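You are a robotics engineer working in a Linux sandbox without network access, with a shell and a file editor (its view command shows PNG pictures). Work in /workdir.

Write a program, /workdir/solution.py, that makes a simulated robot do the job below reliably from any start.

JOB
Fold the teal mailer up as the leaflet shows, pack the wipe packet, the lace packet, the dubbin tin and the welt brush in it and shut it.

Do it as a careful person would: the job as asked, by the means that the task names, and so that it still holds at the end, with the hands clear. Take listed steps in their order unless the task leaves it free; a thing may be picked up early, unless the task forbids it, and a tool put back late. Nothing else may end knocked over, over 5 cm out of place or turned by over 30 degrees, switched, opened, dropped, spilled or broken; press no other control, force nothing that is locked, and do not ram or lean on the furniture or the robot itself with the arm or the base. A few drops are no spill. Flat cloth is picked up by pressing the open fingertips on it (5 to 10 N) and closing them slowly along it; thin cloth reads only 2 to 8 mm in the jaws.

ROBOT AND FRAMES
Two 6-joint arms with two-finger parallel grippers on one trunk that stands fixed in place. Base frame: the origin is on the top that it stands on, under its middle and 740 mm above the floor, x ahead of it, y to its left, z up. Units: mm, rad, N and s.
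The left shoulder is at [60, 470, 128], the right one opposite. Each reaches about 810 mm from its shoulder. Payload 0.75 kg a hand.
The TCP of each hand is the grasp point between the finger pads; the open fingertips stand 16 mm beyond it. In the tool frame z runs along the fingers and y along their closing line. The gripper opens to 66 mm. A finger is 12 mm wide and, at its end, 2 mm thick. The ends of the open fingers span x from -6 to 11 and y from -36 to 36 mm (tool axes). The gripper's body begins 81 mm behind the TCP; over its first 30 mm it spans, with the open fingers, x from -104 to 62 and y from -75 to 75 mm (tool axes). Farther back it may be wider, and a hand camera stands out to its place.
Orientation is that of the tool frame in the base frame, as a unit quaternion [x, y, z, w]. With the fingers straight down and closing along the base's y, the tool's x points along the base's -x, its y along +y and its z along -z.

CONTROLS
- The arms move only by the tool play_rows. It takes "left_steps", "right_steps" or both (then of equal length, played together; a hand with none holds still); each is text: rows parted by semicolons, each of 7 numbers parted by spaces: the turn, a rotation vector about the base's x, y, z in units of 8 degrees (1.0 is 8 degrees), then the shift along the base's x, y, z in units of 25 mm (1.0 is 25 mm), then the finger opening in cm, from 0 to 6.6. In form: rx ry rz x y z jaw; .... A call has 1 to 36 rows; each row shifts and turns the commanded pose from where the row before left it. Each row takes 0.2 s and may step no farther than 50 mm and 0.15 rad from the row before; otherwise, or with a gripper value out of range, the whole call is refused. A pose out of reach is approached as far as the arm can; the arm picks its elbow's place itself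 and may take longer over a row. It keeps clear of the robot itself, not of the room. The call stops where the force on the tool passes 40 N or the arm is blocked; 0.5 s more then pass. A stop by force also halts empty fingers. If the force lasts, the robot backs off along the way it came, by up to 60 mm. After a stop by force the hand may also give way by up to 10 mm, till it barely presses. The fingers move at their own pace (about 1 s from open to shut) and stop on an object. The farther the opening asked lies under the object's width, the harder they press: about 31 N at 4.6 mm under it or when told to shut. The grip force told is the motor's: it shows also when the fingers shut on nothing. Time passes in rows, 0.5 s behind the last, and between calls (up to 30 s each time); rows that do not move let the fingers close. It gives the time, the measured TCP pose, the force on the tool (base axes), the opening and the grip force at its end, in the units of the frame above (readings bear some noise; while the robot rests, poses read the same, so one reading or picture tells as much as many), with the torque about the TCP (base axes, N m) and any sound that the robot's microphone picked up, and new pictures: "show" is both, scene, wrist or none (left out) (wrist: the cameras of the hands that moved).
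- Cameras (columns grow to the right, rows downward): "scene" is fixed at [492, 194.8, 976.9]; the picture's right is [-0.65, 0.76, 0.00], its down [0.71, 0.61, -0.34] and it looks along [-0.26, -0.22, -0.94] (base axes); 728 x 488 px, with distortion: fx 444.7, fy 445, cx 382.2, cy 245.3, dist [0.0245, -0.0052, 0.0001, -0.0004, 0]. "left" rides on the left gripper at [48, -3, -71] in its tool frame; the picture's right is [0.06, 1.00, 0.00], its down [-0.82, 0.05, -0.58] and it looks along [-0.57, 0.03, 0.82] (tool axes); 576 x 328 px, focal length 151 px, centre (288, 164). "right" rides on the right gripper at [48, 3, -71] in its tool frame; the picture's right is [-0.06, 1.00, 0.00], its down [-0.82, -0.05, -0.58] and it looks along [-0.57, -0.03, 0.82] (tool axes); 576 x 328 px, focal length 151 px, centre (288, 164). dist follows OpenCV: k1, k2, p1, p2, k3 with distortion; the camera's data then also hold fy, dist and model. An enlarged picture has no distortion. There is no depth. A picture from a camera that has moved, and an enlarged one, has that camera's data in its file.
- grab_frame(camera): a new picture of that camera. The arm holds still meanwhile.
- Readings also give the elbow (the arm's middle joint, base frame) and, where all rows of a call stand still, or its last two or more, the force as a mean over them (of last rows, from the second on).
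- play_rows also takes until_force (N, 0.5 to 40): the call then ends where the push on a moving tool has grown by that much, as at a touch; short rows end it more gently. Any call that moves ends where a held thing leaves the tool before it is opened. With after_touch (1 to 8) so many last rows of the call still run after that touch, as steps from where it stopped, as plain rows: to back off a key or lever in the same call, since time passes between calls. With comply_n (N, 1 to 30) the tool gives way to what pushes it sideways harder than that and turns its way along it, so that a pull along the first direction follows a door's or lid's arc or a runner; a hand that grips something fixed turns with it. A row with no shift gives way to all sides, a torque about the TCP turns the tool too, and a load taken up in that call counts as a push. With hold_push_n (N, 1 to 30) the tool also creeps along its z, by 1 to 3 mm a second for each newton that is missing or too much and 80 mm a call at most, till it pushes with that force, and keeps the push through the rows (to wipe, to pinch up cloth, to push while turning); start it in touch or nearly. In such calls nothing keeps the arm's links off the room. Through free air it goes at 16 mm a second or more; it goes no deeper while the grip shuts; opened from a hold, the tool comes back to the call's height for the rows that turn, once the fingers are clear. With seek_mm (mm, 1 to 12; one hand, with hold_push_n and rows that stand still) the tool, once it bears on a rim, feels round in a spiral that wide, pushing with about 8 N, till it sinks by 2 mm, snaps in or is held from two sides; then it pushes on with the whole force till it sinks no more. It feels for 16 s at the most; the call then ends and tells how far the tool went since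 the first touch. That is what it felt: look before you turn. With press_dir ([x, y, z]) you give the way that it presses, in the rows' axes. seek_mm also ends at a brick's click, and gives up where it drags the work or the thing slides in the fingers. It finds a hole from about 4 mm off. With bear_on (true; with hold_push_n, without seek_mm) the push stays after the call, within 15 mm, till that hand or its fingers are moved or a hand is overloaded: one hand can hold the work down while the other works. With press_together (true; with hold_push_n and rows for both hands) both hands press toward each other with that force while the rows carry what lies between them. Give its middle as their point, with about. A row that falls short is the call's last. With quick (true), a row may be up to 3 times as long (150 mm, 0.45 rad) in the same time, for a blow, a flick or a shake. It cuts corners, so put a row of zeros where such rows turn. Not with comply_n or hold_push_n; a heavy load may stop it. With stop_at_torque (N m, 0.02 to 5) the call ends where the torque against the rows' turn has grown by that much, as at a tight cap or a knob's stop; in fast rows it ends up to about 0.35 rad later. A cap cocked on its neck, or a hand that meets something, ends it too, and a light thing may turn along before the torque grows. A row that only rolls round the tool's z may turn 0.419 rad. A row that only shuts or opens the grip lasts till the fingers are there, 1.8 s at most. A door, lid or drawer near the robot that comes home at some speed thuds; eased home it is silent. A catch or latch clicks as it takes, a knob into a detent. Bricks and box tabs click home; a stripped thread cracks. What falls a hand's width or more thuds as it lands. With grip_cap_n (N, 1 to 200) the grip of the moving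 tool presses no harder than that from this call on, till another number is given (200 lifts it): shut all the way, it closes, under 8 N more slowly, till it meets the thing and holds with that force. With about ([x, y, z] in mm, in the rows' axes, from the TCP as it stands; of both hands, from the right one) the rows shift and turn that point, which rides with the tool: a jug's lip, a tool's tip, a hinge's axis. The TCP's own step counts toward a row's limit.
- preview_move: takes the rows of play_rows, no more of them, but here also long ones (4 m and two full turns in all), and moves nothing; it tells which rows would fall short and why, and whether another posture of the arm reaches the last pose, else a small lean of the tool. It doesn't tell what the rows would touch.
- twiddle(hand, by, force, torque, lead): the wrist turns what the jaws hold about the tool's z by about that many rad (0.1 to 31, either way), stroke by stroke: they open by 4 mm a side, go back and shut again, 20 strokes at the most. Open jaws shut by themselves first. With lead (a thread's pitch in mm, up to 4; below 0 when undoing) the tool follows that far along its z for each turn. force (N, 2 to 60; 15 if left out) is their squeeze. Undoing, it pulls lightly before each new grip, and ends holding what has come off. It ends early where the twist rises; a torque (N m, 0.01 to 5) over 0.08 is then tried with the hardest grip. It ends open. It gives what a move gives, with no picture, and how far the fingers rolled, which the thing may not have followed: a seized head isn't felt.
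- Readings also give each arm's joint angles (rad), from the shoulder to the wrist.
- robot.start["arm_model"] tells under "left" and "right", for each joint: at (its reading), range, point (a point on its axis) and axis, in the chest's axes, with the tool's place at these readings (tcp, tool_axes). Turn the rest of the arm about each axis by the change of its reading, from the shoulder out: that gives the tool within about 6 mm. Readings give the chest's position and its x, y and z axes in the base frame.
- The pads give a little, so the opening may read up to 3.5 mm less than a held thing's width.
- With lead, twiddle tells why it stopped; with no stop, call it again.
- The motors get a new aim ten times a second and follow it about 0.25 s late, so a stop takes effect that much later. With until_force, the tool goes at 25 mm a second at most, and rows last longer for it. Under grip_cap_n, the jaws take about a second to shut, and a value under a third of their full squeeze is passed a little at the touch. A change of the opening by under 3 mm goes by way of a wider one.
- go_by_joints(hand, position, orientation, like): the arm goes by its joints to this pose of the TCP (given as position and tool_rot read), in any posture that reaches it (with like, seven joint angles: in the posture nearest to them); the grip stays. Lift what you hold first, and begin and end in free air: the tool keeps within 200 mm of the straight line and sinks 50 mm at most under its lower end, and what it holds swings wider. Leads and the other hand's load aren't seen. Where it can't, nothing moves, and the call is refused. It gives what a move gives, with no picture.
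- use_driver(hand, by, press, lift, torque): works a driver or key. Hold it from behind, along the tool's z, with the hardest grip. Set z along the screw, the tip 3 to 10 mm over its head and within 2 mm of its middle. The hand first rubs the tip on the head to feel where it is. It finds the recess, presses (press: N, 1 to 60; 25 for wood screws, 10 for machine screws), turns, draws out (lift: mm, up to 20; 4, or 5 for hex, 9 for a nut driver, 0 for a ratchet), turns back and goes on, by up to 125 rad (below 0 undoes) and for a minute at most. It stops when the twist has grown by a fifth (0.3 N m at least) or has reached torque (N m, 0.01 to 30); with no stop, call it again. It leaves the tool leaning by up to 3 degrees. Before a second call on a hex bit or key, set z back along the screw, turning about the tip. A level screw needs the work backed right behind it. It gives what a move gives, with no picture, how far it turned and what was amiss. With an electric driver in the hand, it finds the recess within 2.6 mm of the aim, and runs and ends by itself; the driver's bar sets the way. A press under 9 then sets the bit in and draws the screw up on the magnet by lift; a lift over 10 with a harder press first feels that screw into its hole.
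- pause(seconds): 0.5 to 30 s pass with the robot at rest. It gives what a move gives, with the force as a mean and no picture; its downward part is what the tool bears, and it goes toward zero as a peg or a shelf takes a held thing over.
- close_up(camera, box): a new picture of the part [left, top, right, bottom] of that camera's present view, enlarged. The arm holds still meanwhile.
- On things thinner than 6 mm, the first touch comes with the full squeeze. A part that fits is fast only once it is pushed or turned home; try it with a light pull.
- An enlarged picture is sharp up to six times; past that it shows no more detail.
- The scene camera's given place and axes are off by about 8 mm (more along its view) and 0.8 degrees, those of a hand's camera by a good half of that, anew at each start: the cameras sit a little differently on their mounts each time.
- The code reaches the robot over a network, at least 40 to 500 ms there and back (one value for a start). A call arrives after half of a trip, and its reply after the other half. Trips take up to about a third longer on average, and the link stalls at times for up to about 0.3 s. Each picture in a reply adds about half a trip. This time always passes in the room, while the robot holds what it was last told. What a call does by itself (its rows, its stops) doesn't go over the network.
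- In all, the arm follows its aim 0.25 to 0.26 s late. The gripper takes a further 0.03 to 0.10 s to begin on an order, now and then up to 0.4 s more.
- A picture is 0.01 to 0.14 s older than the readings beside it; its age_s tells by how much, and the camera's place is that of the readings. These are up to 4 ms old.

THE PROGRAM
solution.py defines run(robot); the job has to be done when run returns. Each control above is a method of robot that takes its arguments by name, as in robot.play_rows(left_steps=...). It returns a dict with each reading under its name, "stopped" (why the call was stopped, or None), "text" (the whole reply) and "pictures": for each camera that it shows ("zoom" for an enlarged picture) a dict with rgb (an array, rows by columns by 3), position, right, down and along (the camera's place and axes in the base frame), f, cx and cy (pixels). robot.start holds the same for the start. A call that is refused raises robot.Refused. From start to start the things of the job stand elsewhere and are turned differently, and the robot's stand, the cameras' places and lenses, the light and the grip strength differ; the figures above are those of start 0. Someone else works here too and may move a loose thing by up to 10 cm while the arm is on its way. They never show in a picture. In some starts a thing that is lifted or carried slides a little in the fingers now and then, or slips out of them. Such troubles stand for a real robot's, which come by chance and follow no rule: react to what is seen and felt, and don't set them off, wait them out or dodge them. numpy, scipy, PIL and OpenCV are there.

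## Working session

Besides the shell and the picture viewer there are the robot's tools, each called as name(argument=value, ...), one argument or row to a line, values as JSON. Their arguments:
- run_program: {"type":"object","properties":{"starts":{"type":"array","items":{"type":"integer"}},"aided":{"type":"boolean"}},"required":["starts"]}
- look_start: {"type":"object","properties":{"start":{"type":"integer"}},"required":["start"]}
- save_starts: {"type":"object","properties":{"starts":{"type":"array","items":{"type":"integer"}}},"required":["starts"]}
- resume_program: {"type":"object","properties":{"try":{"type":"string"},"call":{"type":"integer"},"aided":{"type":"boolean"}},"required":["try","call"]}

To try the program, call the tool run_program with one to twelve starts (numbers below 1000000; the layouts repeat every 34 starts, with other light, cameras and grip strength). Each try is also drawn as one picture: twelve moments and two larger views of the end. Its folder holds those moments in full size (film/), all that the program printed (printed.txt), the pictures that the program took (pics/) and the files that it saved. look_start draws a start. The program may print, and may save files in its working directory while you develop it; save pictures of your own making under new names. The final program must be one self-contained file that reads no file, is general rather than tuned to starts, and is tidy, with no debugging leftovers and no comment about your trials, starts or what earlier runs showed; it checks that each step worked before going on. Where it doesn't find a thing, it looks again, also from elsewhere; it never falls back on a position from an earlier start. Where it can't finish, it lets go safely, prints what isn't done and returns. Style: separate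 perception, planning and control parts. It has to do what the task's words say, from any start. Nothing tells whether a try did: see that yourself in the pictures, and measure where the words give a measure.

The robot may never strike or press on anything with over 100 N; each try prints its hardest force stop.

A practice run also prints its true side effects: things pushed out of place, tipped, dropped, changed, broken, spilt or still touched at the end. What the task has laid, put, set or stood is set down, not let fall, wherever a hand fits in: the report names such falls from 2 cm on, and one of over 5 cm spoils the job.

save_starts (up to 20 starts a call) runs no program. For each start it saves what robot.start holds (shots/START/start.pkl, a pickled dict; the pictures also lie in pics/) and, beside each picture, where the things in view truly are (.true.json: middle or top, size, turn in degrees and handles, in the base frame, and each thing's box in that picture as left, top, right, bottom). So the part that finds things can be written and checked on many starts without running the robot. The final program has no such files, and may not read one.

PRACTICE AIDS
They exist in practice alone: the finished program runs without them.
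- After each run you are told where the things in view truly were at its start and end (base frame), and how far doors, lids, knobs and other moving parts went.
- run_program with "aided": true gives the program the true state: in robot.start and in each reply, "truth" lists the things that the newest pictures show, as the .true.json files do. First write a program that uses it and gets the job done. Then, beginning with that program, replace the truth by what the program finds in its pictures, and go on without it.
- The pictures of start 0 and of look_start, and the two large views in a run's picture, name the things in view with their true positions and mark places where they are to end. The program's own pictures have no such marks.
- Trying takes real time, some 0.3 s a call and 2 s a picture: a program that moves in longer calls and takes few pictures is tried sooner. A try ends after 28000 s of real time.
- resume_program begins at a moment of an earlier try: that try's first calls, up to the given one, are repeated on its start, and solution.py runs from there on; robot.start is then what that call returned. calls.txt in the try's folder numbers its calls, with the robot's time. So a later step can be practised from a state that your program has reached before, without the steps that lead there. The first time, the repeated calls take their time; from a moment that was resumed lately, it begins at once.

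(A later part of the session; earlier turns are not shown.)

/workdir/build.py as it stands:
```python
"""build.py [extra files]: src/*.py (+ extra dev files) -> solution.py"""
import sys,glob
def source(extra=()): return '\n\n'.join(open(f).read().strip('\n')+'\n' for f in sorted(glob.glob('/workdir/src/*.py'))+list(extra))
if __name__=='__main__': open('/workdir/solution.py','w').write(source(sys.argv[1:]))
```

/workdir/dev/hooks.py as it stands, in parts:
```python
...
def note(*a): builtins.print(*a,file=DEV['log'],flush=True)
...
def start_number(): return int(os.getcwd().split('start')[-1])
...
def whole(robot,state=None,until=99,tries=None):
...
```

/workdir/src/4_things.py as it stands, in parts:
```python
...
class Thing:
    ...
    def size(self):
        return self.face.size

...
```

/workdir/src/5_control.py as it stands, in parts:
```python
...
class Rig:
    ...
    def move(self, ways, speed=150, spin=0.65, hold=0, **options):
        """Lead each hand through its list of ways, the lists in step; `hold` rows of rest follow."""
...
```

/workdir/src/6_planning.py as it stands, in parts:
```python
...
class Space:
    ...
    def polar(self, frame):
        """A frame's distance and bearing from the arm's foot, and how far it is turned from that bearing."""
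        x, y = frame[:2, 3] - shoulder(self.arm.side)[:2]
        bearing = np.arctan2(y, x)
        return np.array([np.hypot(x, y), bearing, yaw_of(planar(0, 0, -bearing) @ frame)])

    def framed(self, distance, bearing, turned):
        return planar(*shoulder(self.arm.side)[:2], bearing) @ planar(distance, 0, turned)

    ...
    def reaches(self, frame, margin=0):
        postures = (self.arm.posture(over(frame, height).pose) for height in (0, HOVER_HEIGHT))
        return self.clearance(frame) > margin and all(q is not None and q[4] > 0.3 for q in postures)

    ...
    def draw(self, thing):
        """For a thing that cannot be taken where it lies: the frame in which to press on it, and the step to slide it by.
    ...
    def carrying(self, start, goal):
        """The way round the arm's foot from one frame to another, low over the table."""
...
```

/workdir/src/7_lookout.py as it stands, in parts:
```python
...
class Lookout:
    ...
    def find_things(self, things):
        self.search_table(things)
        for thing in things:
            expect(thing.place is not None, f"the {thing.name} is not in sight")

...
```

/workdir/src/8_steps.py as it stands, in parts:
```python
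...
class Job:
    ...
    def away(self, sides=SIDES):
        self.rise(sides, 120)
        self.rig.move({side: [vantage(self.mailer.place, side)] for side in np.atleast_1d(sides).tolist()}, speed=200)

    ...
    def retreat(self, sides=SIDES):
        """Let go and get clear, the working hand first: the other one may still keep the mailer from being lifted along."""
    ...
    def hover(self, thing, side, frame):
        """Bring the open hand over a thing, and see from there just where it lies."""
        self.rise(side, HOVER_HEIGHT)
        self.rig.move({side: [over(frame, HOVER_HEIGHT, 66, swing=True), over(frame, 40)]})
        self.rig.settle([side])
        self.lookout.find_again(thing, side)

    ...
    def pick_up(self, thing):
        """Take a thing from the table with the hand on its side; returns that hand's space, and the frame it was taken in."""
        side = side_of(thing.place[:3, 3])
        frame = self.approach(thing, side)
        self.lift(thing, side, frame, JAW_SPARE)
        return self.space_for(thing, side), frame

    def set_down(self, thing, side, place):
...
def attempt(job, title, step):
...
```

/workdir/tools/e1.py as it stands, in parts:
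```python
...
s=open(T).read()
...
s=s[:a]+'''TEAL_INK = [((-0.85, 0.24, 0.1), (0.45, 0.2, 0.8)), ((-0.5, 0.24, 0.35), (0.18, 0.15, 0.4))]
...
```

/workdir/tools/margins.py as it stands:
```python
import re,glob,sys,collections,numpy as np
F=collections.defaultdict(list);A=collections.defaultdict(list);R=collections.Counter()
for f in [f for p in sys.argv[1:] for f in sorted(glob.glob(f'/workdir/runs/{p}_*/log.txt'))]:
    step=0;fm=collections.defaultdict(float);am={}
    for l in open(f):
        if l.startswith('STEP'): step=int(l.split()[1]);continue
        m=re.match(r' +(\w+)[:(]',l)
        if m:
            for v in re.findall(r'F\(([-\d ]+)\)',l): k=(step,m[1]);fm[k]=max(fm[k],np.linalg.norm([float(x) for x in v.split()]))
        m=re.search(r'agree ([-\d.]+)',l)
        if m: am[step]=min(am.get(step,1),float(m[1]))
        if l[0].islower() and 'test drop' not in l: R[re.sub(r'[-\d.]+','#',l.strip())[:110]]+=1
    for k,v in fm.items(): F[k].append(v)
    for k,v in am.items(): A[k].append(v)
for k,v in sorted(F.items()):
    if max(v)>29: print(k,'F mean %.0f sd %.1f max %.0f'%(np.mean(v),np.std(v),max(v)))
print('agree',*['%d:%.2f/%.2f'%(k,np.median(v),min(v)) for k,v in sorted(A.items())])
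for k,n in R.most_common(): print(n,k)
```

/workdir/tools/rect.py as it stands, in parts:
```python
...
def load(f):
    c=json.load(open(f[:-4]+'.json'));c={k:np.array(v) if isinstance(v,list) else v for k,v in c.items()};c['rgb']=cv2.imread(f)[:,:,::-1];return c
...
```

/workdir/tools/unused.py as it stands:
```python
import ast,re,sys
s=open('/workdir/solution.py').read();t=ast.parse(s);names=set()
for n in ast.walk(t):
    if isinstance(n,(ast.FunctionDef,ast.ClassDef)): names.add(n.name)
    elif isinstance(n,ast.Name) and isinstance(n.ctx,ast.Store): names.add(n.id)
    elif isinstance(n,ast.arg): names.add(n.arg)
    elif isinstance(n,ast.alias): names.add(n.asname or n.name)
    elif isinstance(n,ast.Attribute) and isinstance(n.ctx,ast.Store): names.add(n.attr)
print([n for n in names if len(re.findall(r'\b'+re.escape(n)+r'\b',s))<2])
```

```bash
cd /workdir && for d in runs/086_*; do echo == $d; grep -vE "^ |^STEP|^END|^DONE" $d/log.txt | cut -c1-130 | uniq -c; done
```

```text
== runs/086_start4104
      1 make room: the lace packet is not where it was
      1 roll the right side in: test fault stopped in row 3 (right hand): the force on the tool changed by as much as was asked; the comma
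== runs/086_start4108
== runs/086_start5100
== runs/086_start5101
== runs/086_start5102
      1 pack the wipe packet: stopped in row 22 (left hand): the held thing left the tool; the commanded pose is now the measured one
== runs/086_start5103
== runs/086_start5104
== runs/086_start5105
== runs/086_start5107
      1 pack the lace packet: stopped in row 6 (left hand): the held thing left the tool; the commanded pose is now the measured one
== runs/086_start5108
== runs/086_start5116
== runs/086_start5123
```

```bash
cd /workdir; grep -B4 -A12 "^make room" runs/086_start4104/log.txt | grep -E "lace|make" | cut -c1-120; sed -n '/STEP 12/,/STEP 13/p' runs/086_start4108/log.txt | grep "wipe" | cut -c1-120; cat > tools/endstate.py <<'EOF'
import sys,glob,pickle,numpy as np
for r in sys.argv[1:]:
  for d in sorted(glob.glob(f'/workdir/runs/{r}_*')):
    try: T=pickle.load(open(d+'/state17.pkl','rb'))['truth']
    except Exception: print(d[-5:],'-');continue
    m=T['teal mailer'];a=np.radians(m['yaw']-90);R=np.array([[np.cos(a),np.sin(a)],[-np.sin(a),np.cos(a)]])
    print(d[-5:],*['%s(%.0f %.0f %.0f t%s)'%(n[:4],*R@(np.array(T[n]['centre'][:2])-m['centre'][:2]),T[n]['centre'][2],T[n]['tilt']) for n in ('wipe packet','lace packet','dubbin tin','welt brush')])
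EOF
python3 tools/endstate.py 084 086; python3 tools/margins.py 084 086 | cut -c1-200 | head -50
```

```text
 SPOT v27 lace packet f0 0.17 (66 305 0) true (60 303 9) dyaw 1 tilt 0
make room: the lace packet is not where it was
 SPOT v28 lace packet f0 0.56 (68 304 0) true (60 303 9) dyaw 1 tilt 0
 SPOT v29 lace packet f0 0.01 (317 322 0) true (60 303 9) dyaw 73 tilt 0
 SPOT v30 lace packet f0 0.00 (188 -428 0) true (60 303 9) dyaw -57 tilt 0
 SPOT v31 lace packet f0 0.01 (86 -210 0) true (60 303 9) dyaw -14 tilt 0
STEP 12 pack the wipe packet #420 t761
 SPOT v142 wipe packet f0 0.89 (78 319 0) true (78 319 9) dyaw -0 tilt 0
 SPOT v143 wipe packet f0 0.61 (114 288 0) true (115 288 9) dyaw -1 tilt 0
 SPOT v144 wipe packet f0 0.87 (114 288 0) true (115 288 9) dyaw -1 tilt 0
 SPOT v145 wipe packet f0 0.91 (168 -31 3) true (170 -30 12) dyaw 0 tilt 0
t4086 wipe(-6 -31 12 t0) lace(-5 28 12 t0) dubb(-1 -31 29 t0) welt(-7 29 30 t0)
t4094 wipe(-3 -28 12 t0) lace(-5 32 12 t0) dubb(-4 -30 29 t0) welt(-5 31 30 t0)
t4104 -
t4105 wipe(-2 -31 12 t0) lace(-3 31 12 t0) dubb(-4 -30 29 t0) welt(-5 31 30 t0)
t4106 wipe(-4 -32 12 t0) lace(-7 30 12 t0) dubb(-5 -31 29 t0) welt(-6 29 30 t0)
t4107 wipe(-4 -31 12 t0) lace(-5 30 12 t0) dubb(-6 -31 29 t0) welt(-4 27 30 t0)
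t4108 -
t4109 wipe(-7 -31 12 t0) lace(-8 28 12 t0) dubb(-6 -32 29 t0) welt(-4 28 30 t0)
t4110 wipe(-4 -31 12 t0) lace(-4 30 12 t0) dubb(-5 -31 29 t0) welt(-7 29 30 t0)
t4111 wipe(-4 -30 12 t0) lace(-6 28 12 t0) dubb(-2 -30 29 t0) welt(-7 30 30 t0)
t4112 wipe(-6 -29 12 t0) lace(-6 31 12 t0) dubb(-5 -32 29 t0) welt(-6 27 30 t0)
t4113 wipe(-8 -31 12 t0) lace(-7 28 12 t0) dubb(-6 -32 29 t0) welt(-6 29 30 t0)
t4104 wipe(-4 -30 12 t0) lace(-8 28 12 t0) dubb(-3 -31 29 t0) welt(-5 30 30 t0)
t4108 wipe(-4 -30 12 t0) lace(-5 29 12 t0) dubb(-3 -30 29 t0) welt(-6 31 30 t0)
t5100 wipe(-3 -31 12 t0) lace(-5 29 12 t0) dubb(-3 -31 29 t0) welt(-3 29 30 t0)
t5101 wipe(-6 -30 12 t0) lace(-4 30 12 t0) dubb(-5 -31 29 t0) welt(-4 29 30 t0)
t5102 wipe(-6 -31 12 t0) lace(-6 30 12 t0) dubb(-9 -31 29 t0) welt(-5 28 30 t0)
t5103 wipe(-7 -32 12 t0) lace(-7 29 12 t0) dubb(-5 -31 29 t0) welt(-7 30 30 t0)
t5104 wipe(-5 -31 12 t0) lace(-4 30 12 t0) dubb(-5 -31 29 t0) welt(-5 28 30 t0)
t5105 wipe(-5 -30 12 t0) lace(-5 30 12 t0) dubb(-6 -30 29 t0) welt(-3 30 30 t0)
t5107 wipe(-5 -31 12 t0) lace(-5 30 12 t0) dubb(-6 -31 29 t0) welt(-7 30 30 t0)
t5108 wipe(-7 -31 12 t0) lace(-5 30 12 t0) dubb(-1 -31 29 t0) welt(-3 29 30 t0)
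t5116 wipe(-6 -31 12 t0) lace(-5 30 12 t0) dubb(-5 -31 29 t0) welt(-3 30 30 t0)
t5123 wipe(-5 -31 12 t0) lace(-5 30 12 t0) dubb(-3 -32 29 t0) welt(-5 29 30 t0)
(3, 'fold_back_ea') F mean 28 sd 0.9 max 30
(4, 'fold_back_ea') F mean 29 sd 1.4 max 31
(5, 'fold_front_w') F mean 30 sd 2.2 max 36
(9, 'seat_tabs') F mean 28 sd 3.3 max 34
(11, 'seat_tabs') F mean 30 sd 3.3 max 36
(16, 'crease_tuck') F mean 23 sd 2.3 max 30
agree 2:0.85/0.66 3:0.74/0.63 4:0.73/0.70 5:0.65/0.57 6:0.86/0.75 7:0.89/0.75 8:0.86/0.73 9:0.62/-0.39 10:0.76/0.63 11:0.73/0.16 12:0.80/0.59 13:0.82/0.58 14:0.81/0.59 15:0.81/0.60 16:0.66/0.45 17:0.8
4 pack the wipe packet: the wipe packet is out of reach
3 roll the right side in: the left hand cannot reach [ # #  #]
2 roll the right side in: test fault stopped in row # (right hand): the force on the tool changed by as much as 
2 pack the lace packet: stopped in row # (left hand): the held thing left the tool; the commanded pose is now th
1 roll the right side in: the mailer does not look as expected
1 raise the back wall and roll the left side in: test fault stopped in row # (left hand): the force on the tool 
1 roll the right side in: test fault
1 pack the wipe packet: the wipe packet is not where it was
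1 make room: the lace packet is not where it was
1 pack the wipe packet: stopped in row # (left hand): the held thing left the tool; the commanded pose is now th
```

```bash
cd /workdir && grep -H "agree -0\|agree 0.[0-3]" runs/08[46]_*/log.txt | cut -c1-170; cat > dev/e.py <<'EOF'
CASE={4108:(0,-2.15),5105:(2,1.3),5101:(1,-0.9),5103:(3,1.0)}
@dev
def run(robot):
    job=whole(robot,until=1);job.lookout.find_things(job.loose)
    i,bearing=CASE[start_number()];t=job.loose[i]
    space,frame=job.pick_up(t);side=space.arm.side
    for turned in (1.5*side,-1.5*side):
        place=space.framed(205,bearing,turned)
        if space.reaches(place,-10): break
    job.rig.move({side:space.carrying(frame,place)});job.set_down(t,side,place)
    f=space.framed(205+t.size[1]/2-7,bearing,0);job.hover(t,side,f)
    job.draw(t,side,f,space.framed(127,bearing,0)[:3,3]-f[:3,3],24);job.away(side);t.place=None
    job.lookout.find_things([t]);note('POLAR',space.polar(t.place))
    attempt(job,'pick',lambda:job.pick_up(t));note('width',job.rig.arm[side].width);job.retreat()
EOF
./mk
```

```text
runs/084_start4104/log.txt: LOOK33 #421 (268 -210 -13) err(6.4 13.3 0.4) agree 0.16 outer-=10/88 top-=-1/48 inner-=-1/65 cpu1
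runs/084_start4109/log.txt: LOOK25 #323 (344 1 0) err(3.5 1.7 0.4) agree -0.38 back=91/92 outer+=52/45 cpu2
runs/084_start4113/log.txt: LOOK25 #299 (343 1 0) err(-0.1 -0.3 -0.6) agree -0.31 back=91/92 cpu1
runs/086_start5103/log.txt: LOOK25 #304 (343 3 1) err(-1.2 -1.3 -0.4) agree -0.39 back=90/90 outer+=50/45 cpu1
```

run_program(
  starts=[4108,5105,5101,5103],
  aided=true,
)

```text
start 4108: the program ran to its end; ended at 129 s after 78 calls; force stops 0; side effects: none; picture: runs/087_start4108/film.png
truly, at the start (base frame, mm): teal mailer middle [308.0, 58.0, 2.0], turned 75.0 degrees; wipe packet middle [78.0, 319.0, 9.0], turned 136.0 degrees; teal mailer inside top [304.0, 59.0, 3.0], turned 75.0 degrees; lace packet middle [198.0, 358.0, 9.0], turned 178.0 degrees; dubbin tin middle [146.0, -250.0, 9.0], turned 22.0 degrees; welt brush middle [398.0, -198.0, 10.0], turned 121.0 degrees; teal mailer right wall top middle [349.0, 215.0, 2.0], turned to 0.0 degrees (shut 90.0, open 0.0); teal mailer right inner wall middle [358.0, 247.0, 2.0], turned to 0.0 degrees (shut 90.0, open 0.0); teal mailer right outer wall middle [341.0, 182.0, 2.0], turned to -0.0 degrees (shut 90.0, open 0.0); teal mailer right front ear middle [424.0, 153.0, 2.0], turned to -0.0 degrees (shut 90.0, open 0.0); teal mailer right back ear middle [253.0, 197.0, 2.0], turned to 0.0 degrees (shut 90.0, open 0.0); teal mailer left outer wall middle [276.0, -67.0, 2.0], turned to -0.0 degrees (shut 90.0, open 0.0); teal mailer left wall top middle [268.0, -100.0, 2.0], turned to 0.0 degrees (shut 90.0, open 0.0); teal mailer left front ear middle [363.0, -82.0, 2.0], turned to -0.0 degrees (shut 90.0, open 0.0); teal mailer left back ear middle [193.0, -38.0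, 2.0], turned to 0.0 degrees (shut 90.0, open 0.0); teal mailer left inner wall middle [259.0, -132.0, 2.0], turned to 0.0 degrees (shut 90.0, open 0.0)
truly, at the end (base frame, mm): teal mailer middle [308.0, 58.0, 2.0], turned 75.0 degrees; wipe packet middle [-44.0, 314.0, 9.0], turned 144.0 degrees; teal mailer inside top [304.0, 59.0, 3.0], turned 75.0 degrees; lace packet middle [198.0, 358.0, 9.0], turned 178.0 degrees; dubbin tin middle [146.0, -250.0, 9.0], turned 22.0 degrees; welt brush middle [398.0, -198.0, 10.0], turned 121.0 degrees; teal mailer right lid wing middle [163.0, 208.0, 2.0], turned to 0.0 degrees (shut 90.0, open 0.0); teal mailer tuck flap middle [55.0, 123.0, 2.0], turned to -0.0 degrees (shut 90.0, open 0.0); teal mailer left inner wall middle [259.0, -132.0, 2.0], turned to 0.0 degrees (shut 90.0, open 0.0); teal mailer left wall top middle [268.0, -100.0, 2.0], turned to 0.0 degrees (shut 90.0, open 0.0); teal mailer left back ear middle [193.0, -38.0, 2.0], turned to 0.0 degrees (shut 90.0, open 0.0); teal mailer left outer wall middle [276.0, -67.0, 2.0], turned to -0.0 degrees (shut 90.0, open 0.0); teal mailer lid middle [137.0, 102.0, 2.0], turned to -0.0 degrees (shut 90.0, open 0.0); leaflet middle [-186.0, 107.0, 133.0], turned 92.0 degrees; teal mailer right back ear middle [253.0, 197.0, 2.0], turned to 0.0 degrees (shut 90.0, open 0.0); teal mailer left lid wing middle [108.0, -4.0, 2.0], turned to 0.0 degrees (shut 90.0, open 0.0)
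truly, parts that move: teal mailer right wall top turns from 90 (shut) to 0 (open) degrees: 0 at the start, 0 to 0 on the way, 0 at the end; teal mailer right inner wall turns from 90 (shut) to 0 (open) degrees: 0 at the start, 0 to 0 on the way, 0 at the end; teal mailer right outer wall turns from 90 (shut) to 0 (open) degrees: -0 at the start, -0 to -0 on the way, -0 at the end; teal mailer right front ear turns from 90 (shut) to 0 (open) degrees: -0 at the start, -0 to -0 on the way, -0 at the end; teal mailer right back ear turns from 90 (shut) to 0 (open) degrees: 0 at the start, 0 to 0 on the way, 0 at the end; teal mailer left outer wall turns from 90 (shut) to 0 (open) degrees: -0 at the start, -0 to -0 on the way, -0 at the end; teal mailer left wall top turns from 90 (shut) to 0 (open) degrees: 0 at the start, 0 to 0 on the way, 0 at the end; teal mailer left front ear turns from 90 (shut) to 0 (open) degrees: -0 at the start, -0 to -0 on the way, -0 at the end

start 5105: the program ran to its end; ended at 134 s after 102 calls; force stops 0; side effects: none; picture: runs/087_start5105/film.png
truly, at the start (base frame, mm): teal mailer middle [345.0, 64.0, 2.0], turned 100.0 degrees; wipe packet middle [84.0, 317.0, 9.0], turned 178.0 degrees; teal mailer inside top [341.0, 64.0, 3.0], turned 100.0 degrees; lace packet middle [383.0, 352.0, 9.0], turned -73.0 degrees; dubbin tin middle [229.0, -284.0, 9.0], turned 53.0 degrees; welt brush middle [54.0, -146.0, 10.0], turned 136.0 degrees; teal mailer left outer wall middle [367.0, -63.0, 2.0], turned to -0.0 degrees (shut 90.0, open 0.0); teal mailer left wall top middle [373.0, -96.0, 2.0], turned to 0.0 degrees (shut 90.0, open 0.0); teal mailer left back ear middle [279.0, -70.0, 2.0], turned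 to 0.0 degrees (shut 90.0, open 0.0); teal mailer left inner wall middle [378.0, -129.0, 2.0], turned to 0.0 degrees (shut 90.0, open 0.0); teal mailer left front ear middle [452.0, -40.0, 2.0], turned to -0.0 degrees (shut 90.0, open 0.0); teal mailer back wall middle [256.0, 49.0, 2.0], turned to -0.0 degrees (shut 90.0, open 0.0); teal mailer front wall middle [432.0, 80.0, 2.0], turned to 0.0 degrees (shut 90.0, open 0.0); teal mailer left lid wing middle [188.0, -74.0, 2.0], turned to 0.0 degrees (shut 90.0, open 0.0); teal mailer lid middle [170.0, 34.0, 2.0], turned to -0.0 degrees (shut 90.0, open 0.0); teal mailer right outer wall middle [322.0, 191.0, 2.0], turned to -0.0 degrees (shut 90.0, open 0.0)
truly, at the end (base frame, mm): teal mailer middle [345.0, 64.0, 2.0], turned 100.0 degrees; wipe packet middle [84.0, 317.0, 9.0], turned 178.0 degrees; teal mailer inside top [341.0, 64.0, 3.0], turned 100.0 degrees; lace packet middle [383.0, 352.0, 9.0], turned -73.0 degrees; dubbin tin middle [109.0, -325.0, 9.0], turned 26.0 degrees; welt brush middle [54.0, -146.0, 10.0], turned 136.0 degrees; teal mailer right inner wall middle [311.0, 258.0, 2.0], turned to 0.0 degrees (shut 90.0, open 0.0); teal mailer right wall top middle [316.0, 225.0, 2.0], turned to 0.0 degrees (shut 90.0, open 0.0); teal mailer right front ear middle [411.0, 199.0, 2.0], turned to -0.0 degrees (shut 90.0, open 0.0); teal mailer right outer wall middle [322.0, 191.0, 2.0], turned to -0.0 degrees (shut 90.0, open 0.0); teal mailer left inner wall middle [378.0, -129.0, 2.0], turned to 0.0 degrees (shut 90.0, open 0.0); teal mailer right back ear middle [237.0, 168.0, 2.0], turned to 0.0 degrees (shut 90.0, open 0.0); teal mailer left wall top middle [373.0, -96.0, 2.0], turned to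 0.0 degrees (shut 90.0, open 0.0); teal mailer front wall middle [432.0, 80.0, 2.0], turned to 0.0 degrees (shut 90.0, open 0.0); teal mailer left outer wall middle [367.0, -63.0, 2.0], turned to -0.0 degrees (shut 90.0, open 0.0); teal mailer left back ear middle [279.0, -70.0, 2.0], turned to 0.0 degrees (shut 90.0, open 0.0)
truly, parts that move: teal mailer left outer wall turns from 90 (shut) to 0 (open) degrees: -0 at the start, -0 to -0 on the way, -0 at the end; teal mailer left wall top turns from 90 (shut) to 0 (open) degrees: 0 at the start, 0 to 0 on the way, 0 at the end; teal mailer left back ear turns from 90 (shut) to 0 (open) degrees: 0 at the start, 0 to 0 on the way, 0 at the end; teal mailer left inner wall turns from 90 (shut) to 0 (open) degrees: 0 at the start, 0 to 0 on the way, 0 at the end; teal mailer left front ear turns from 90 (shut) to 0 (open) degrees: -0 at the start, -0 to -0 on the way, -0 at the end; teal mailer back wall turns from 90 (shut) to 0 (open) degrees: -0 at the start, -0 to -0 on the way, -0 at the end; teal mailer front wall turns from 90 (shut) to 0 (open) degrees: 0 at the start, 0 to 0 on the way, 0 at the end; teal mailer left lid wing turns from 90 (shut) to 0 (open) degrees: 0 at the start, 0 to 0 on the way, 0 at the end

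start 5101: the program ran to its end; ended at 154 s after 114 calls; force stops 0; side effects: none; picture: runs/087_start5101/film.png
truly, at the start (base frame, mm): teal mailer middle [239.0, -37.0, 2.0], turned 81.0 degrees; wipe packet middle [6.0, 264.0, 9.0], turned -32.0 degrees; teal mailer inside top [235.0, -36.0, 3.0], turned 81.0 degrees; lace packet middle [312.0, 249.0, 9.0], turned 15.0 degrees; dubbin tin middle [249.0, -357.0, 9.0], turned -164.0 degrees; welt brush middle [26.0, -283.0, 10.0], turned 63.0 degrees; teal mailer right front ear middle [345.0, 69.0, 2.0], turned to -0.0 degrees (shut 90.0, open 0.0); teal mailer left front ear middle [307.0, -170.0, 2.0], turned to -0.0 degrees (shut 90.0, open 0.0); teal mailer right outer wall middle [259.0, 91.0, 2.0], turned to -0.0 degrees (shut 90.0, open 0.0); teal mailer right wall top middle [264.0, 124.0, 2.0], turned to 0.0 degrees (shut 90.0, open 0.0); teal mailer right inner wall middle [269.0, 157.0, 2.0], turned to 0.0 degrees (shut 90.0, open 0.0); teal mailer front wall middle [327.0, -50.0, 2.0], turned to 0.0 degrees (shut 90.0, open 0.0); teal mailer left outer wall middle [219.0, -164.0, 2.0], turned to -0.0 degrees (shut 90.0, open 0.0); teal mailer left wall top middle [214.0, -198.0, 2.0], turned to 0.0 degrees (shut 90.0, open 0.0); teal mailer left inner wall middle [209.0, -230.0, 2.0], turned to 0.0 degrees (shut 90.0, open 0.0); teal mailer right back ear middle [170.0, 97.0, 2.0], turned to 0.0 degrees (shut 90.0, open 0.0)
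truly, at the end (base frame, mm): teal mailer middle [239.0, -37.0, 2.0], turned 81.0 degrees; wipe packet middle [6.0, 264.0, 9.0], turned -32.0 degrees; teal mailer inside top [235.0, -36.0, 3.0], turned 81.0 degrees; lace packet middle [203.0, 319.0, 9.0], turned 35.0 degrees; dubbin tin middle [249.0, -357.0, 9.0], turned -164.0 degrees; welt brush middle [26.0, -283.0, 10.0], turned 63.0 degrees; teal mailer left inner wall middle [209.0, -230.0, 2.0], turned to 0.0 degrees (shut 90.0, open 0.0); teal mailer left wall top middle [214.0, -198.0, 2.0], turned to 0.0 degrees (shut 90.0, open 0.0); teal mailer left front ear middle [307.0, -170.0, 2.0], turned to -0.0 degrees (shut 90.0, open 0.0); teal mailer left outer wall middle [219.0, -164.0, 2.0], turned to -0.0 degrees (shut 90.0, open 0.0); teal mailer right inner wall middle [269.0, 157.0, 2.0], turned to 0.0 degrees (shut 90.0, open 0.0); teal mailer right wall top middle [264.0, 124.0, 2.0], turned to 0.0 degrees (shut 90.0, open 0.0); teal mailer right outer wall middle [259.0, 91.0, 2.0], turned to -0.0 degrees (shut 90.0, open 0.0); teal mailer left back ear middle [133.0, -143.0, 2.0], turned to 0.0 degrees (shut 90.0, open 0.0); teal mailer right back ear middle [170.0, 97.0, 2.0], turned to 0.0 degrees (shut 90.0, open 0.0); teal mailer right front ear middle [345.0, 69.0, 2.0], turned to -0.0 degrees (shut 90.0, open 0.0)
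truly, parts that move: teal mailer right front ear turns from 90 (shut) to 0 (open) degrees: -0 at the start, -0 to -0 on the way, -0 at the end; teal mailer left front ear turns from 90 (shut) to 0 (open) degrees: -0 at the start, -0 to -0 on the way, -0 at the end; teal mailer right outer wall turns from 90 (shut) to 0 (open) degrees: -0 at the start, -0 to -0 on the way, -0 at the end; teal mailer right wall top turns from 90 (shut) to 0 (open) degrees: 0 at the start, 0 to 0 on the way, 0 at the end; teal mailer right inner wall turns from 90 (shut) to 0 (open) degrees: 0 at the start, 0 to 0 on the way, 0 at the end; teal mailer front wall turns from 90 (shut) to 0 (open) degrees: 0 at the start, 0 to 0 on the way, 0 at the end; teal mailer left outer wall turns from 90 (shut) to 0 (open) degrees: -0 at the start, -0 to -0 on the way, -0 at the end; teal mailer left wall top turns from 90 (shut) to 0 (open) degrees: 0 at the start, 0 to 0 on the way, 0 at the end

start 5103: the program ran to its end; ended at 143 s after 124 calls; force stops 0; side effects: none; picture: runs/087_start5103/film.png
truly, at the start (base frame, mm): teal mailer middle [362.0, 10.0, 2.0], turned 106.0 degrees; wipe packet middle [382.0, 429.0, 9.0], turned 127.0 degrees; teal mailer inside top [358.0, 9.0, 3.0], turned 106.0 degrees; lace packet middle [366.0, 320.0, 9.0], turned 166.0 degrees; dubbin tin middle [418.0, -331.0, 9.0], turned 132.0 degrees; welt brush middle [201.0, -234.0, 10.0], turned -21.0 degrees; teal mailer left back ear middle [311.0, -131.0, 2.0], turned to 0.0 degrees (shut 90.0, open 0.0); teal mailer left lid wing middle [222.0, -145.0, 2.0], turned to 0.0 degrees (shut 90.0, open 0.0); teal mailer back wall middle [276.0, -15.0, 2.0], turned to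 -0.0 degrees (shut 90.0, open 0.0); teal mailer lid middle [192.0, -40.0, 2.0], turned to -0.0 degrees (shut 90.0, open 0.0); teal mailer left outer wall middle [398.0, -114.0, 2.0], turned to -0.0 degrees (shut 90.0, open 0.0); teal mailer left wall top middle [408.0, -147.0, 2.0], turned to 0.0 degrees (shut 90.0, open 0.0); teal mailer right wall top middle [316.0, 166.0, 2.0], turned to 0.0 degrees (shut 90.0, open 0.0); teal mailer right inner wall middle [307.0, 198.0, 2.0], turned to 0.0 degrees (shut 90.0, open 0.0); teal mailer tuck flap middle [111.0, -64.0, 2.0], turned to -0.0 degrees (shut 90.0, open 0.0); teal mailer right outer wall middle [326.0, 134.0, 2.0], turned to -0.0 degrees (shut 90.0, open 0.0)
truly, at the end (base frame, mm): teal mailer middle [362.0, 10.0, 2.0], turned 106.0 degrees; wipe packet middle [382.0, 429.0, 9.0], turned 127.0 degrees; teal mailer inside top [358.0, 9.0, 3.0], turned 106.0 degrees; lace packet middle [366.0, 320.0, 9.0], turned 166.0 degrees; dubbin tin middle [418.0, -331.0, 9.0], turned 132.0 degrees; welt brush middle [184.0, -322.0, 10.0], turned -30.0 degrees; teal mailer right inner wall middle [307.0, 198.0, 2.0], turned to 0.0 degrees (shut 90.0, open 0.0); teal mailer left inner wall middle [417.0, -178.0, 2.0], turned to 0.0 degrees (shut 90.0, open 0.0); teal mailer right wall top middle [316.0, 166.0, 2.0], turned to 0.0 degrees (shut 90.0, open 0.0); teal mailer left wall top middle [408.0, -147.0, 2.0], turned to 0.0 degrees (shut 90.0, open 0.0); teal mailer right front ear middle [413.0, 151.0, 2.0], turned to -0.0 degrees (shut 90.0, open 0.0); teal mailer right outer wall middle [326.0, 134.0, 2.0], turned to -0.0 degrees (shut 90.0, open 0.0); teal mailer left back ear middle [311.0, -131.0, 2.0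], turned to 0.0 degrees (shut 90.0, open 0.0); teal mailer left outer wall middle [398.0, -114.0, 2.0], turned to -0.0 degrees (shut 90.0, open 0.0); teal mailer left lid wing middle [222.0, -145.0, 2.0], turned to 0.0 degrees (shut 90.0, open 0.0); teal mailer right back ear middle [244.0, 101.0, 2.0], turned to 0.0 degrees (shut 90.0, open 0.0)
truly, parts that move: teal mailer left back ear turns from 90 (shut) to 0 (open) degrees: 0 at the start, 0 to 0 on the way, 0 at the end; teal mailer left lid wing turns from 90 (shut) to 0 (open) degrees: 0 at the start, 0 to 0 on the way, 0 at the end; teal mailer back wall turns from 90 (shut) to 0 (open) degrees: -0 at the start, -0 to -0 on the way, -0 at the end; teal mailer lid turns from 90 (shut) to 0 (open) degrees: -0 at the start, -0 to -0 on the way, -0 at the end; teal mailer left outer wall turns from 90 (shut) to 0 (open) degrees: -0 at the start, -0 to -0 on the way, -0 at the end; teal mailer left wall top turns from 90 (shut) to 0 (open) degrees: 0 at the start, 0 to 0 on the way, 0 at the end; teal mailer right wall top turns from 90 (shut) to 0 (open) degrees: 0 at the start, 0 to 0 on the way, 0 at the end; teal mailer right inner wall turns from 90 (shut) to 0 (open) degrees: 0 at the start, 0 to 0 on the way, 0 at the end
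```

```bash
cd /workdir && for p in 4108:wipe 5105:dubb 5101:lace 5103:welt; do echo == $p; grep -vE "^ (LOOK|rel|low)" runs/087_start${p%:*}/log.txt | grep -E "^[^ ]|STOP|SPOT v[0-9]+ ${p#*:}.* f0 0.[2-9]" | cut -c1-170; done
```

```text
== 4108:wipe
STEP 0 find the blank #0 t0
DONE #29 back=-0 bear+=0 bear-=0 front=0 fear+=-0 fear-=-0 inner+=0 inner-=0 lid=-0 outer+=-0 outer-=-0 top+=0 top-=0 wing+=0
 SPOT v18 wipe packet f0 0.76 (78 316 0) true (78 319 9) dyaw -0 tilt 0
 SPOT v27 wipe packet f0 0.89 (78 318 0) true (78 319 9) dyaw -0 tilt 0
 SPOT v28 wipe packet f0 0.61 (54 276 0) true (55 277 9) dyaw -0 tilt 0
 SPOT v29 wipe packet f0 0.88 (54 276 0) true (55 277 9) dyaw -0 tilt 0
 SPOT v30 wipe packet f0 0.40 (-39 289 0) true (-53 300 9) dyaw 1 tilt 0
 SPOT v31 wipe packet f0 0.46 (-40 290 0) true (-53 300 9) dyaw 1 tilt 0
<run_path>.Trouble: row 15 (row 15: the arm would meet the robot's body; short by 5.0 mm and 0.0 rad)
END t=128 real=94 cpu=11
== 5105:dubb
STEP 0 find the blank #0 t0
DONE #29 back=-0 bear+=0 bear-=0 front=0 fear+=-0 fear-=-0 inner+=0 inner-=0 lid=-0 outer+=-0 outer-=-0 top+=0 top-=0 wing+=0 wing-=0
 SPOT v18 dubbin tin f0 0.52 (234 -282 0) true (229 -284 9) dyaw -53 tilt 0
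 SPOT v20 dubbin tin f0 0.40 (233 -285 0) true (229 -284 9) dyaw -53 tilt 0
 SPOT v21 dubbin tin f0 0.71 (233 -284 0) true (229 -284 9) dyaw -53 tilt 0
 SPOT v22 dubbin tin f0 0.75 (116 -272 0) true (112 -272 9) dyaw -27 tilt 0
 SPOT v23 dubbin tin f0 0.73 (116 -272 0) true (112 -272 9) dyaw -27 tilt 0
 SPOT v24 dubbin tin f0 0.51 (92 -365 0) true (86 -364 9) dyaw -27 tilt 0
POLAR [109.9   1.3  -1.3]
 SPOT v27 dubbin tin f0 0.73 (90 -364 0) true (86 -364 9) dyaw -27 tilt 0
 SPOT v28 dubbin tin f0 0.73 (113 -326 0) true (109 -326 9) dyaw -26 tilt 0
 SPOT v29 dubbin tin f0 0.74 (114 -327 0) true (109 -326 9) dyaw -26 tilt 0
width 52.9
END t=134 real=100 cpu=11
== 5101:lace
STEP 0 find the blank #0 t0
DONE #29 back=-0 bear+=0 bear-=0 front=0 fear+=-0 fear-=-0 inner+=0 inner-=0 outer+=-0 outer-=-0 top+=0 top-=0 wing+=0 wing-=0
 SPOT v18 lace packet f0 0.65 (306 248 0) true (312 249 9) dyaw -0 tilt 0
 SPOT v19 lace packet f0 0.57 (306 248 0) true (312 249 9) dyaw -1 tilt 0
 SPOT v24 lace packet f0 0.68 (306 248 0) true (312 249 9) dyaw -0 tilt 0
 SPOT v25 lace packet f0 0.74 (187 309 0) true (193 309 9) dyaw -0 tilt 0
 SPOT v26 lace packet f0 0.70 (186 309 0) true (193 309 9) dyaw -0 tilt 0
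 SPOT v28 lace packet f0 0.64 (144 364 0) true (149 364 9) dyaw 0 tilt 0
POLAR [135.4  -0.9  -1.6]
 SPOT v30 lace packet f0 0.68 (142 364 0) true (149 364 9) dyaw 0 tilt 0
 SPOT v31 lace packet f0 0.36 (196 317 0) true (203 317 9) dyaw -1 tilt 0
 SPOT v32 lace packet f0 0.70 (198 317 0) true (203 317 9) dyaw 0 tilt 0
width 38.1
  STOP stopped in row 2 (left hand): the force on the tool changed by as much
while backing off: stopped in row 2 (left hand): the force on the tool changed by as much as was asked; the commanded pose now lies on the row's line, as far along as the
END t=154 real=115 cpu=13
== 5103:welt
STEP 0 find the blank #0 t0
DONE #29 back=-0 bear+=0 bear-=0 fear+=-0 fear-=-0 inner+=0 inner-=0 lid=-0 outer+=-0 outer-=-0 top+=0 top-=0 tuck=-0 wing+=0 wing-=0
 SPOT v18 welt brush f0 0.89 (201 -235 0) true (201 -234 10) dyaw 0 tilt 0
 SPOT v20 welt brush f0 0.81 (202 -236 0) true (201 -234 10) dyaw 1 tilt 0
 SPOT v33 welt brush f0 0.72 (201 -236 0) true (201 -234 10) dyaw 1 tilt 0
 SPOT v34 welt brush f0 0.85 (172 -299 0) true (172 -298 10) dyaw 0 tilt 0
 SPOT v35 welt brush f0 0.73 (174 -299 0) true (172 -298 10) dyaw -1 tilt 0
 SPOT v36 welt brush f0 0.80 (132 -363 0) true (132 -363 10) dyaw 0 tilt 0
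 SPOT v38 welt brush f0 0.55 (134 -364 0) true (132 -363 10) dyaw 0 tilt 0
POLAR [128.9   1.    1.7]
 SPOT v39 welt brush f0 0.55 (133 -365 0) true (132 -363 10) dyaw -1 tilt 0
 SPOT v40 welt brush f0 0.74 (186 -323 0) true (185 -322 10) dyaw 0 tilt 0
 SPOT v41 welt brush f0 0.70 (186 -323 0) true (185 -322 10) dyaw 0 tilt 0
width 24.7
END t=143 real=117 cpu=13
```

```bash
cd /workdir && python3 build.py && python3 tools/unused.py; wc solution.py; awk 'length>110' solution.py | wc -l; diff -r src old/src_086 && echo same
```

```text
['run']
  2219  13443 108271 solution.py
151
same
```

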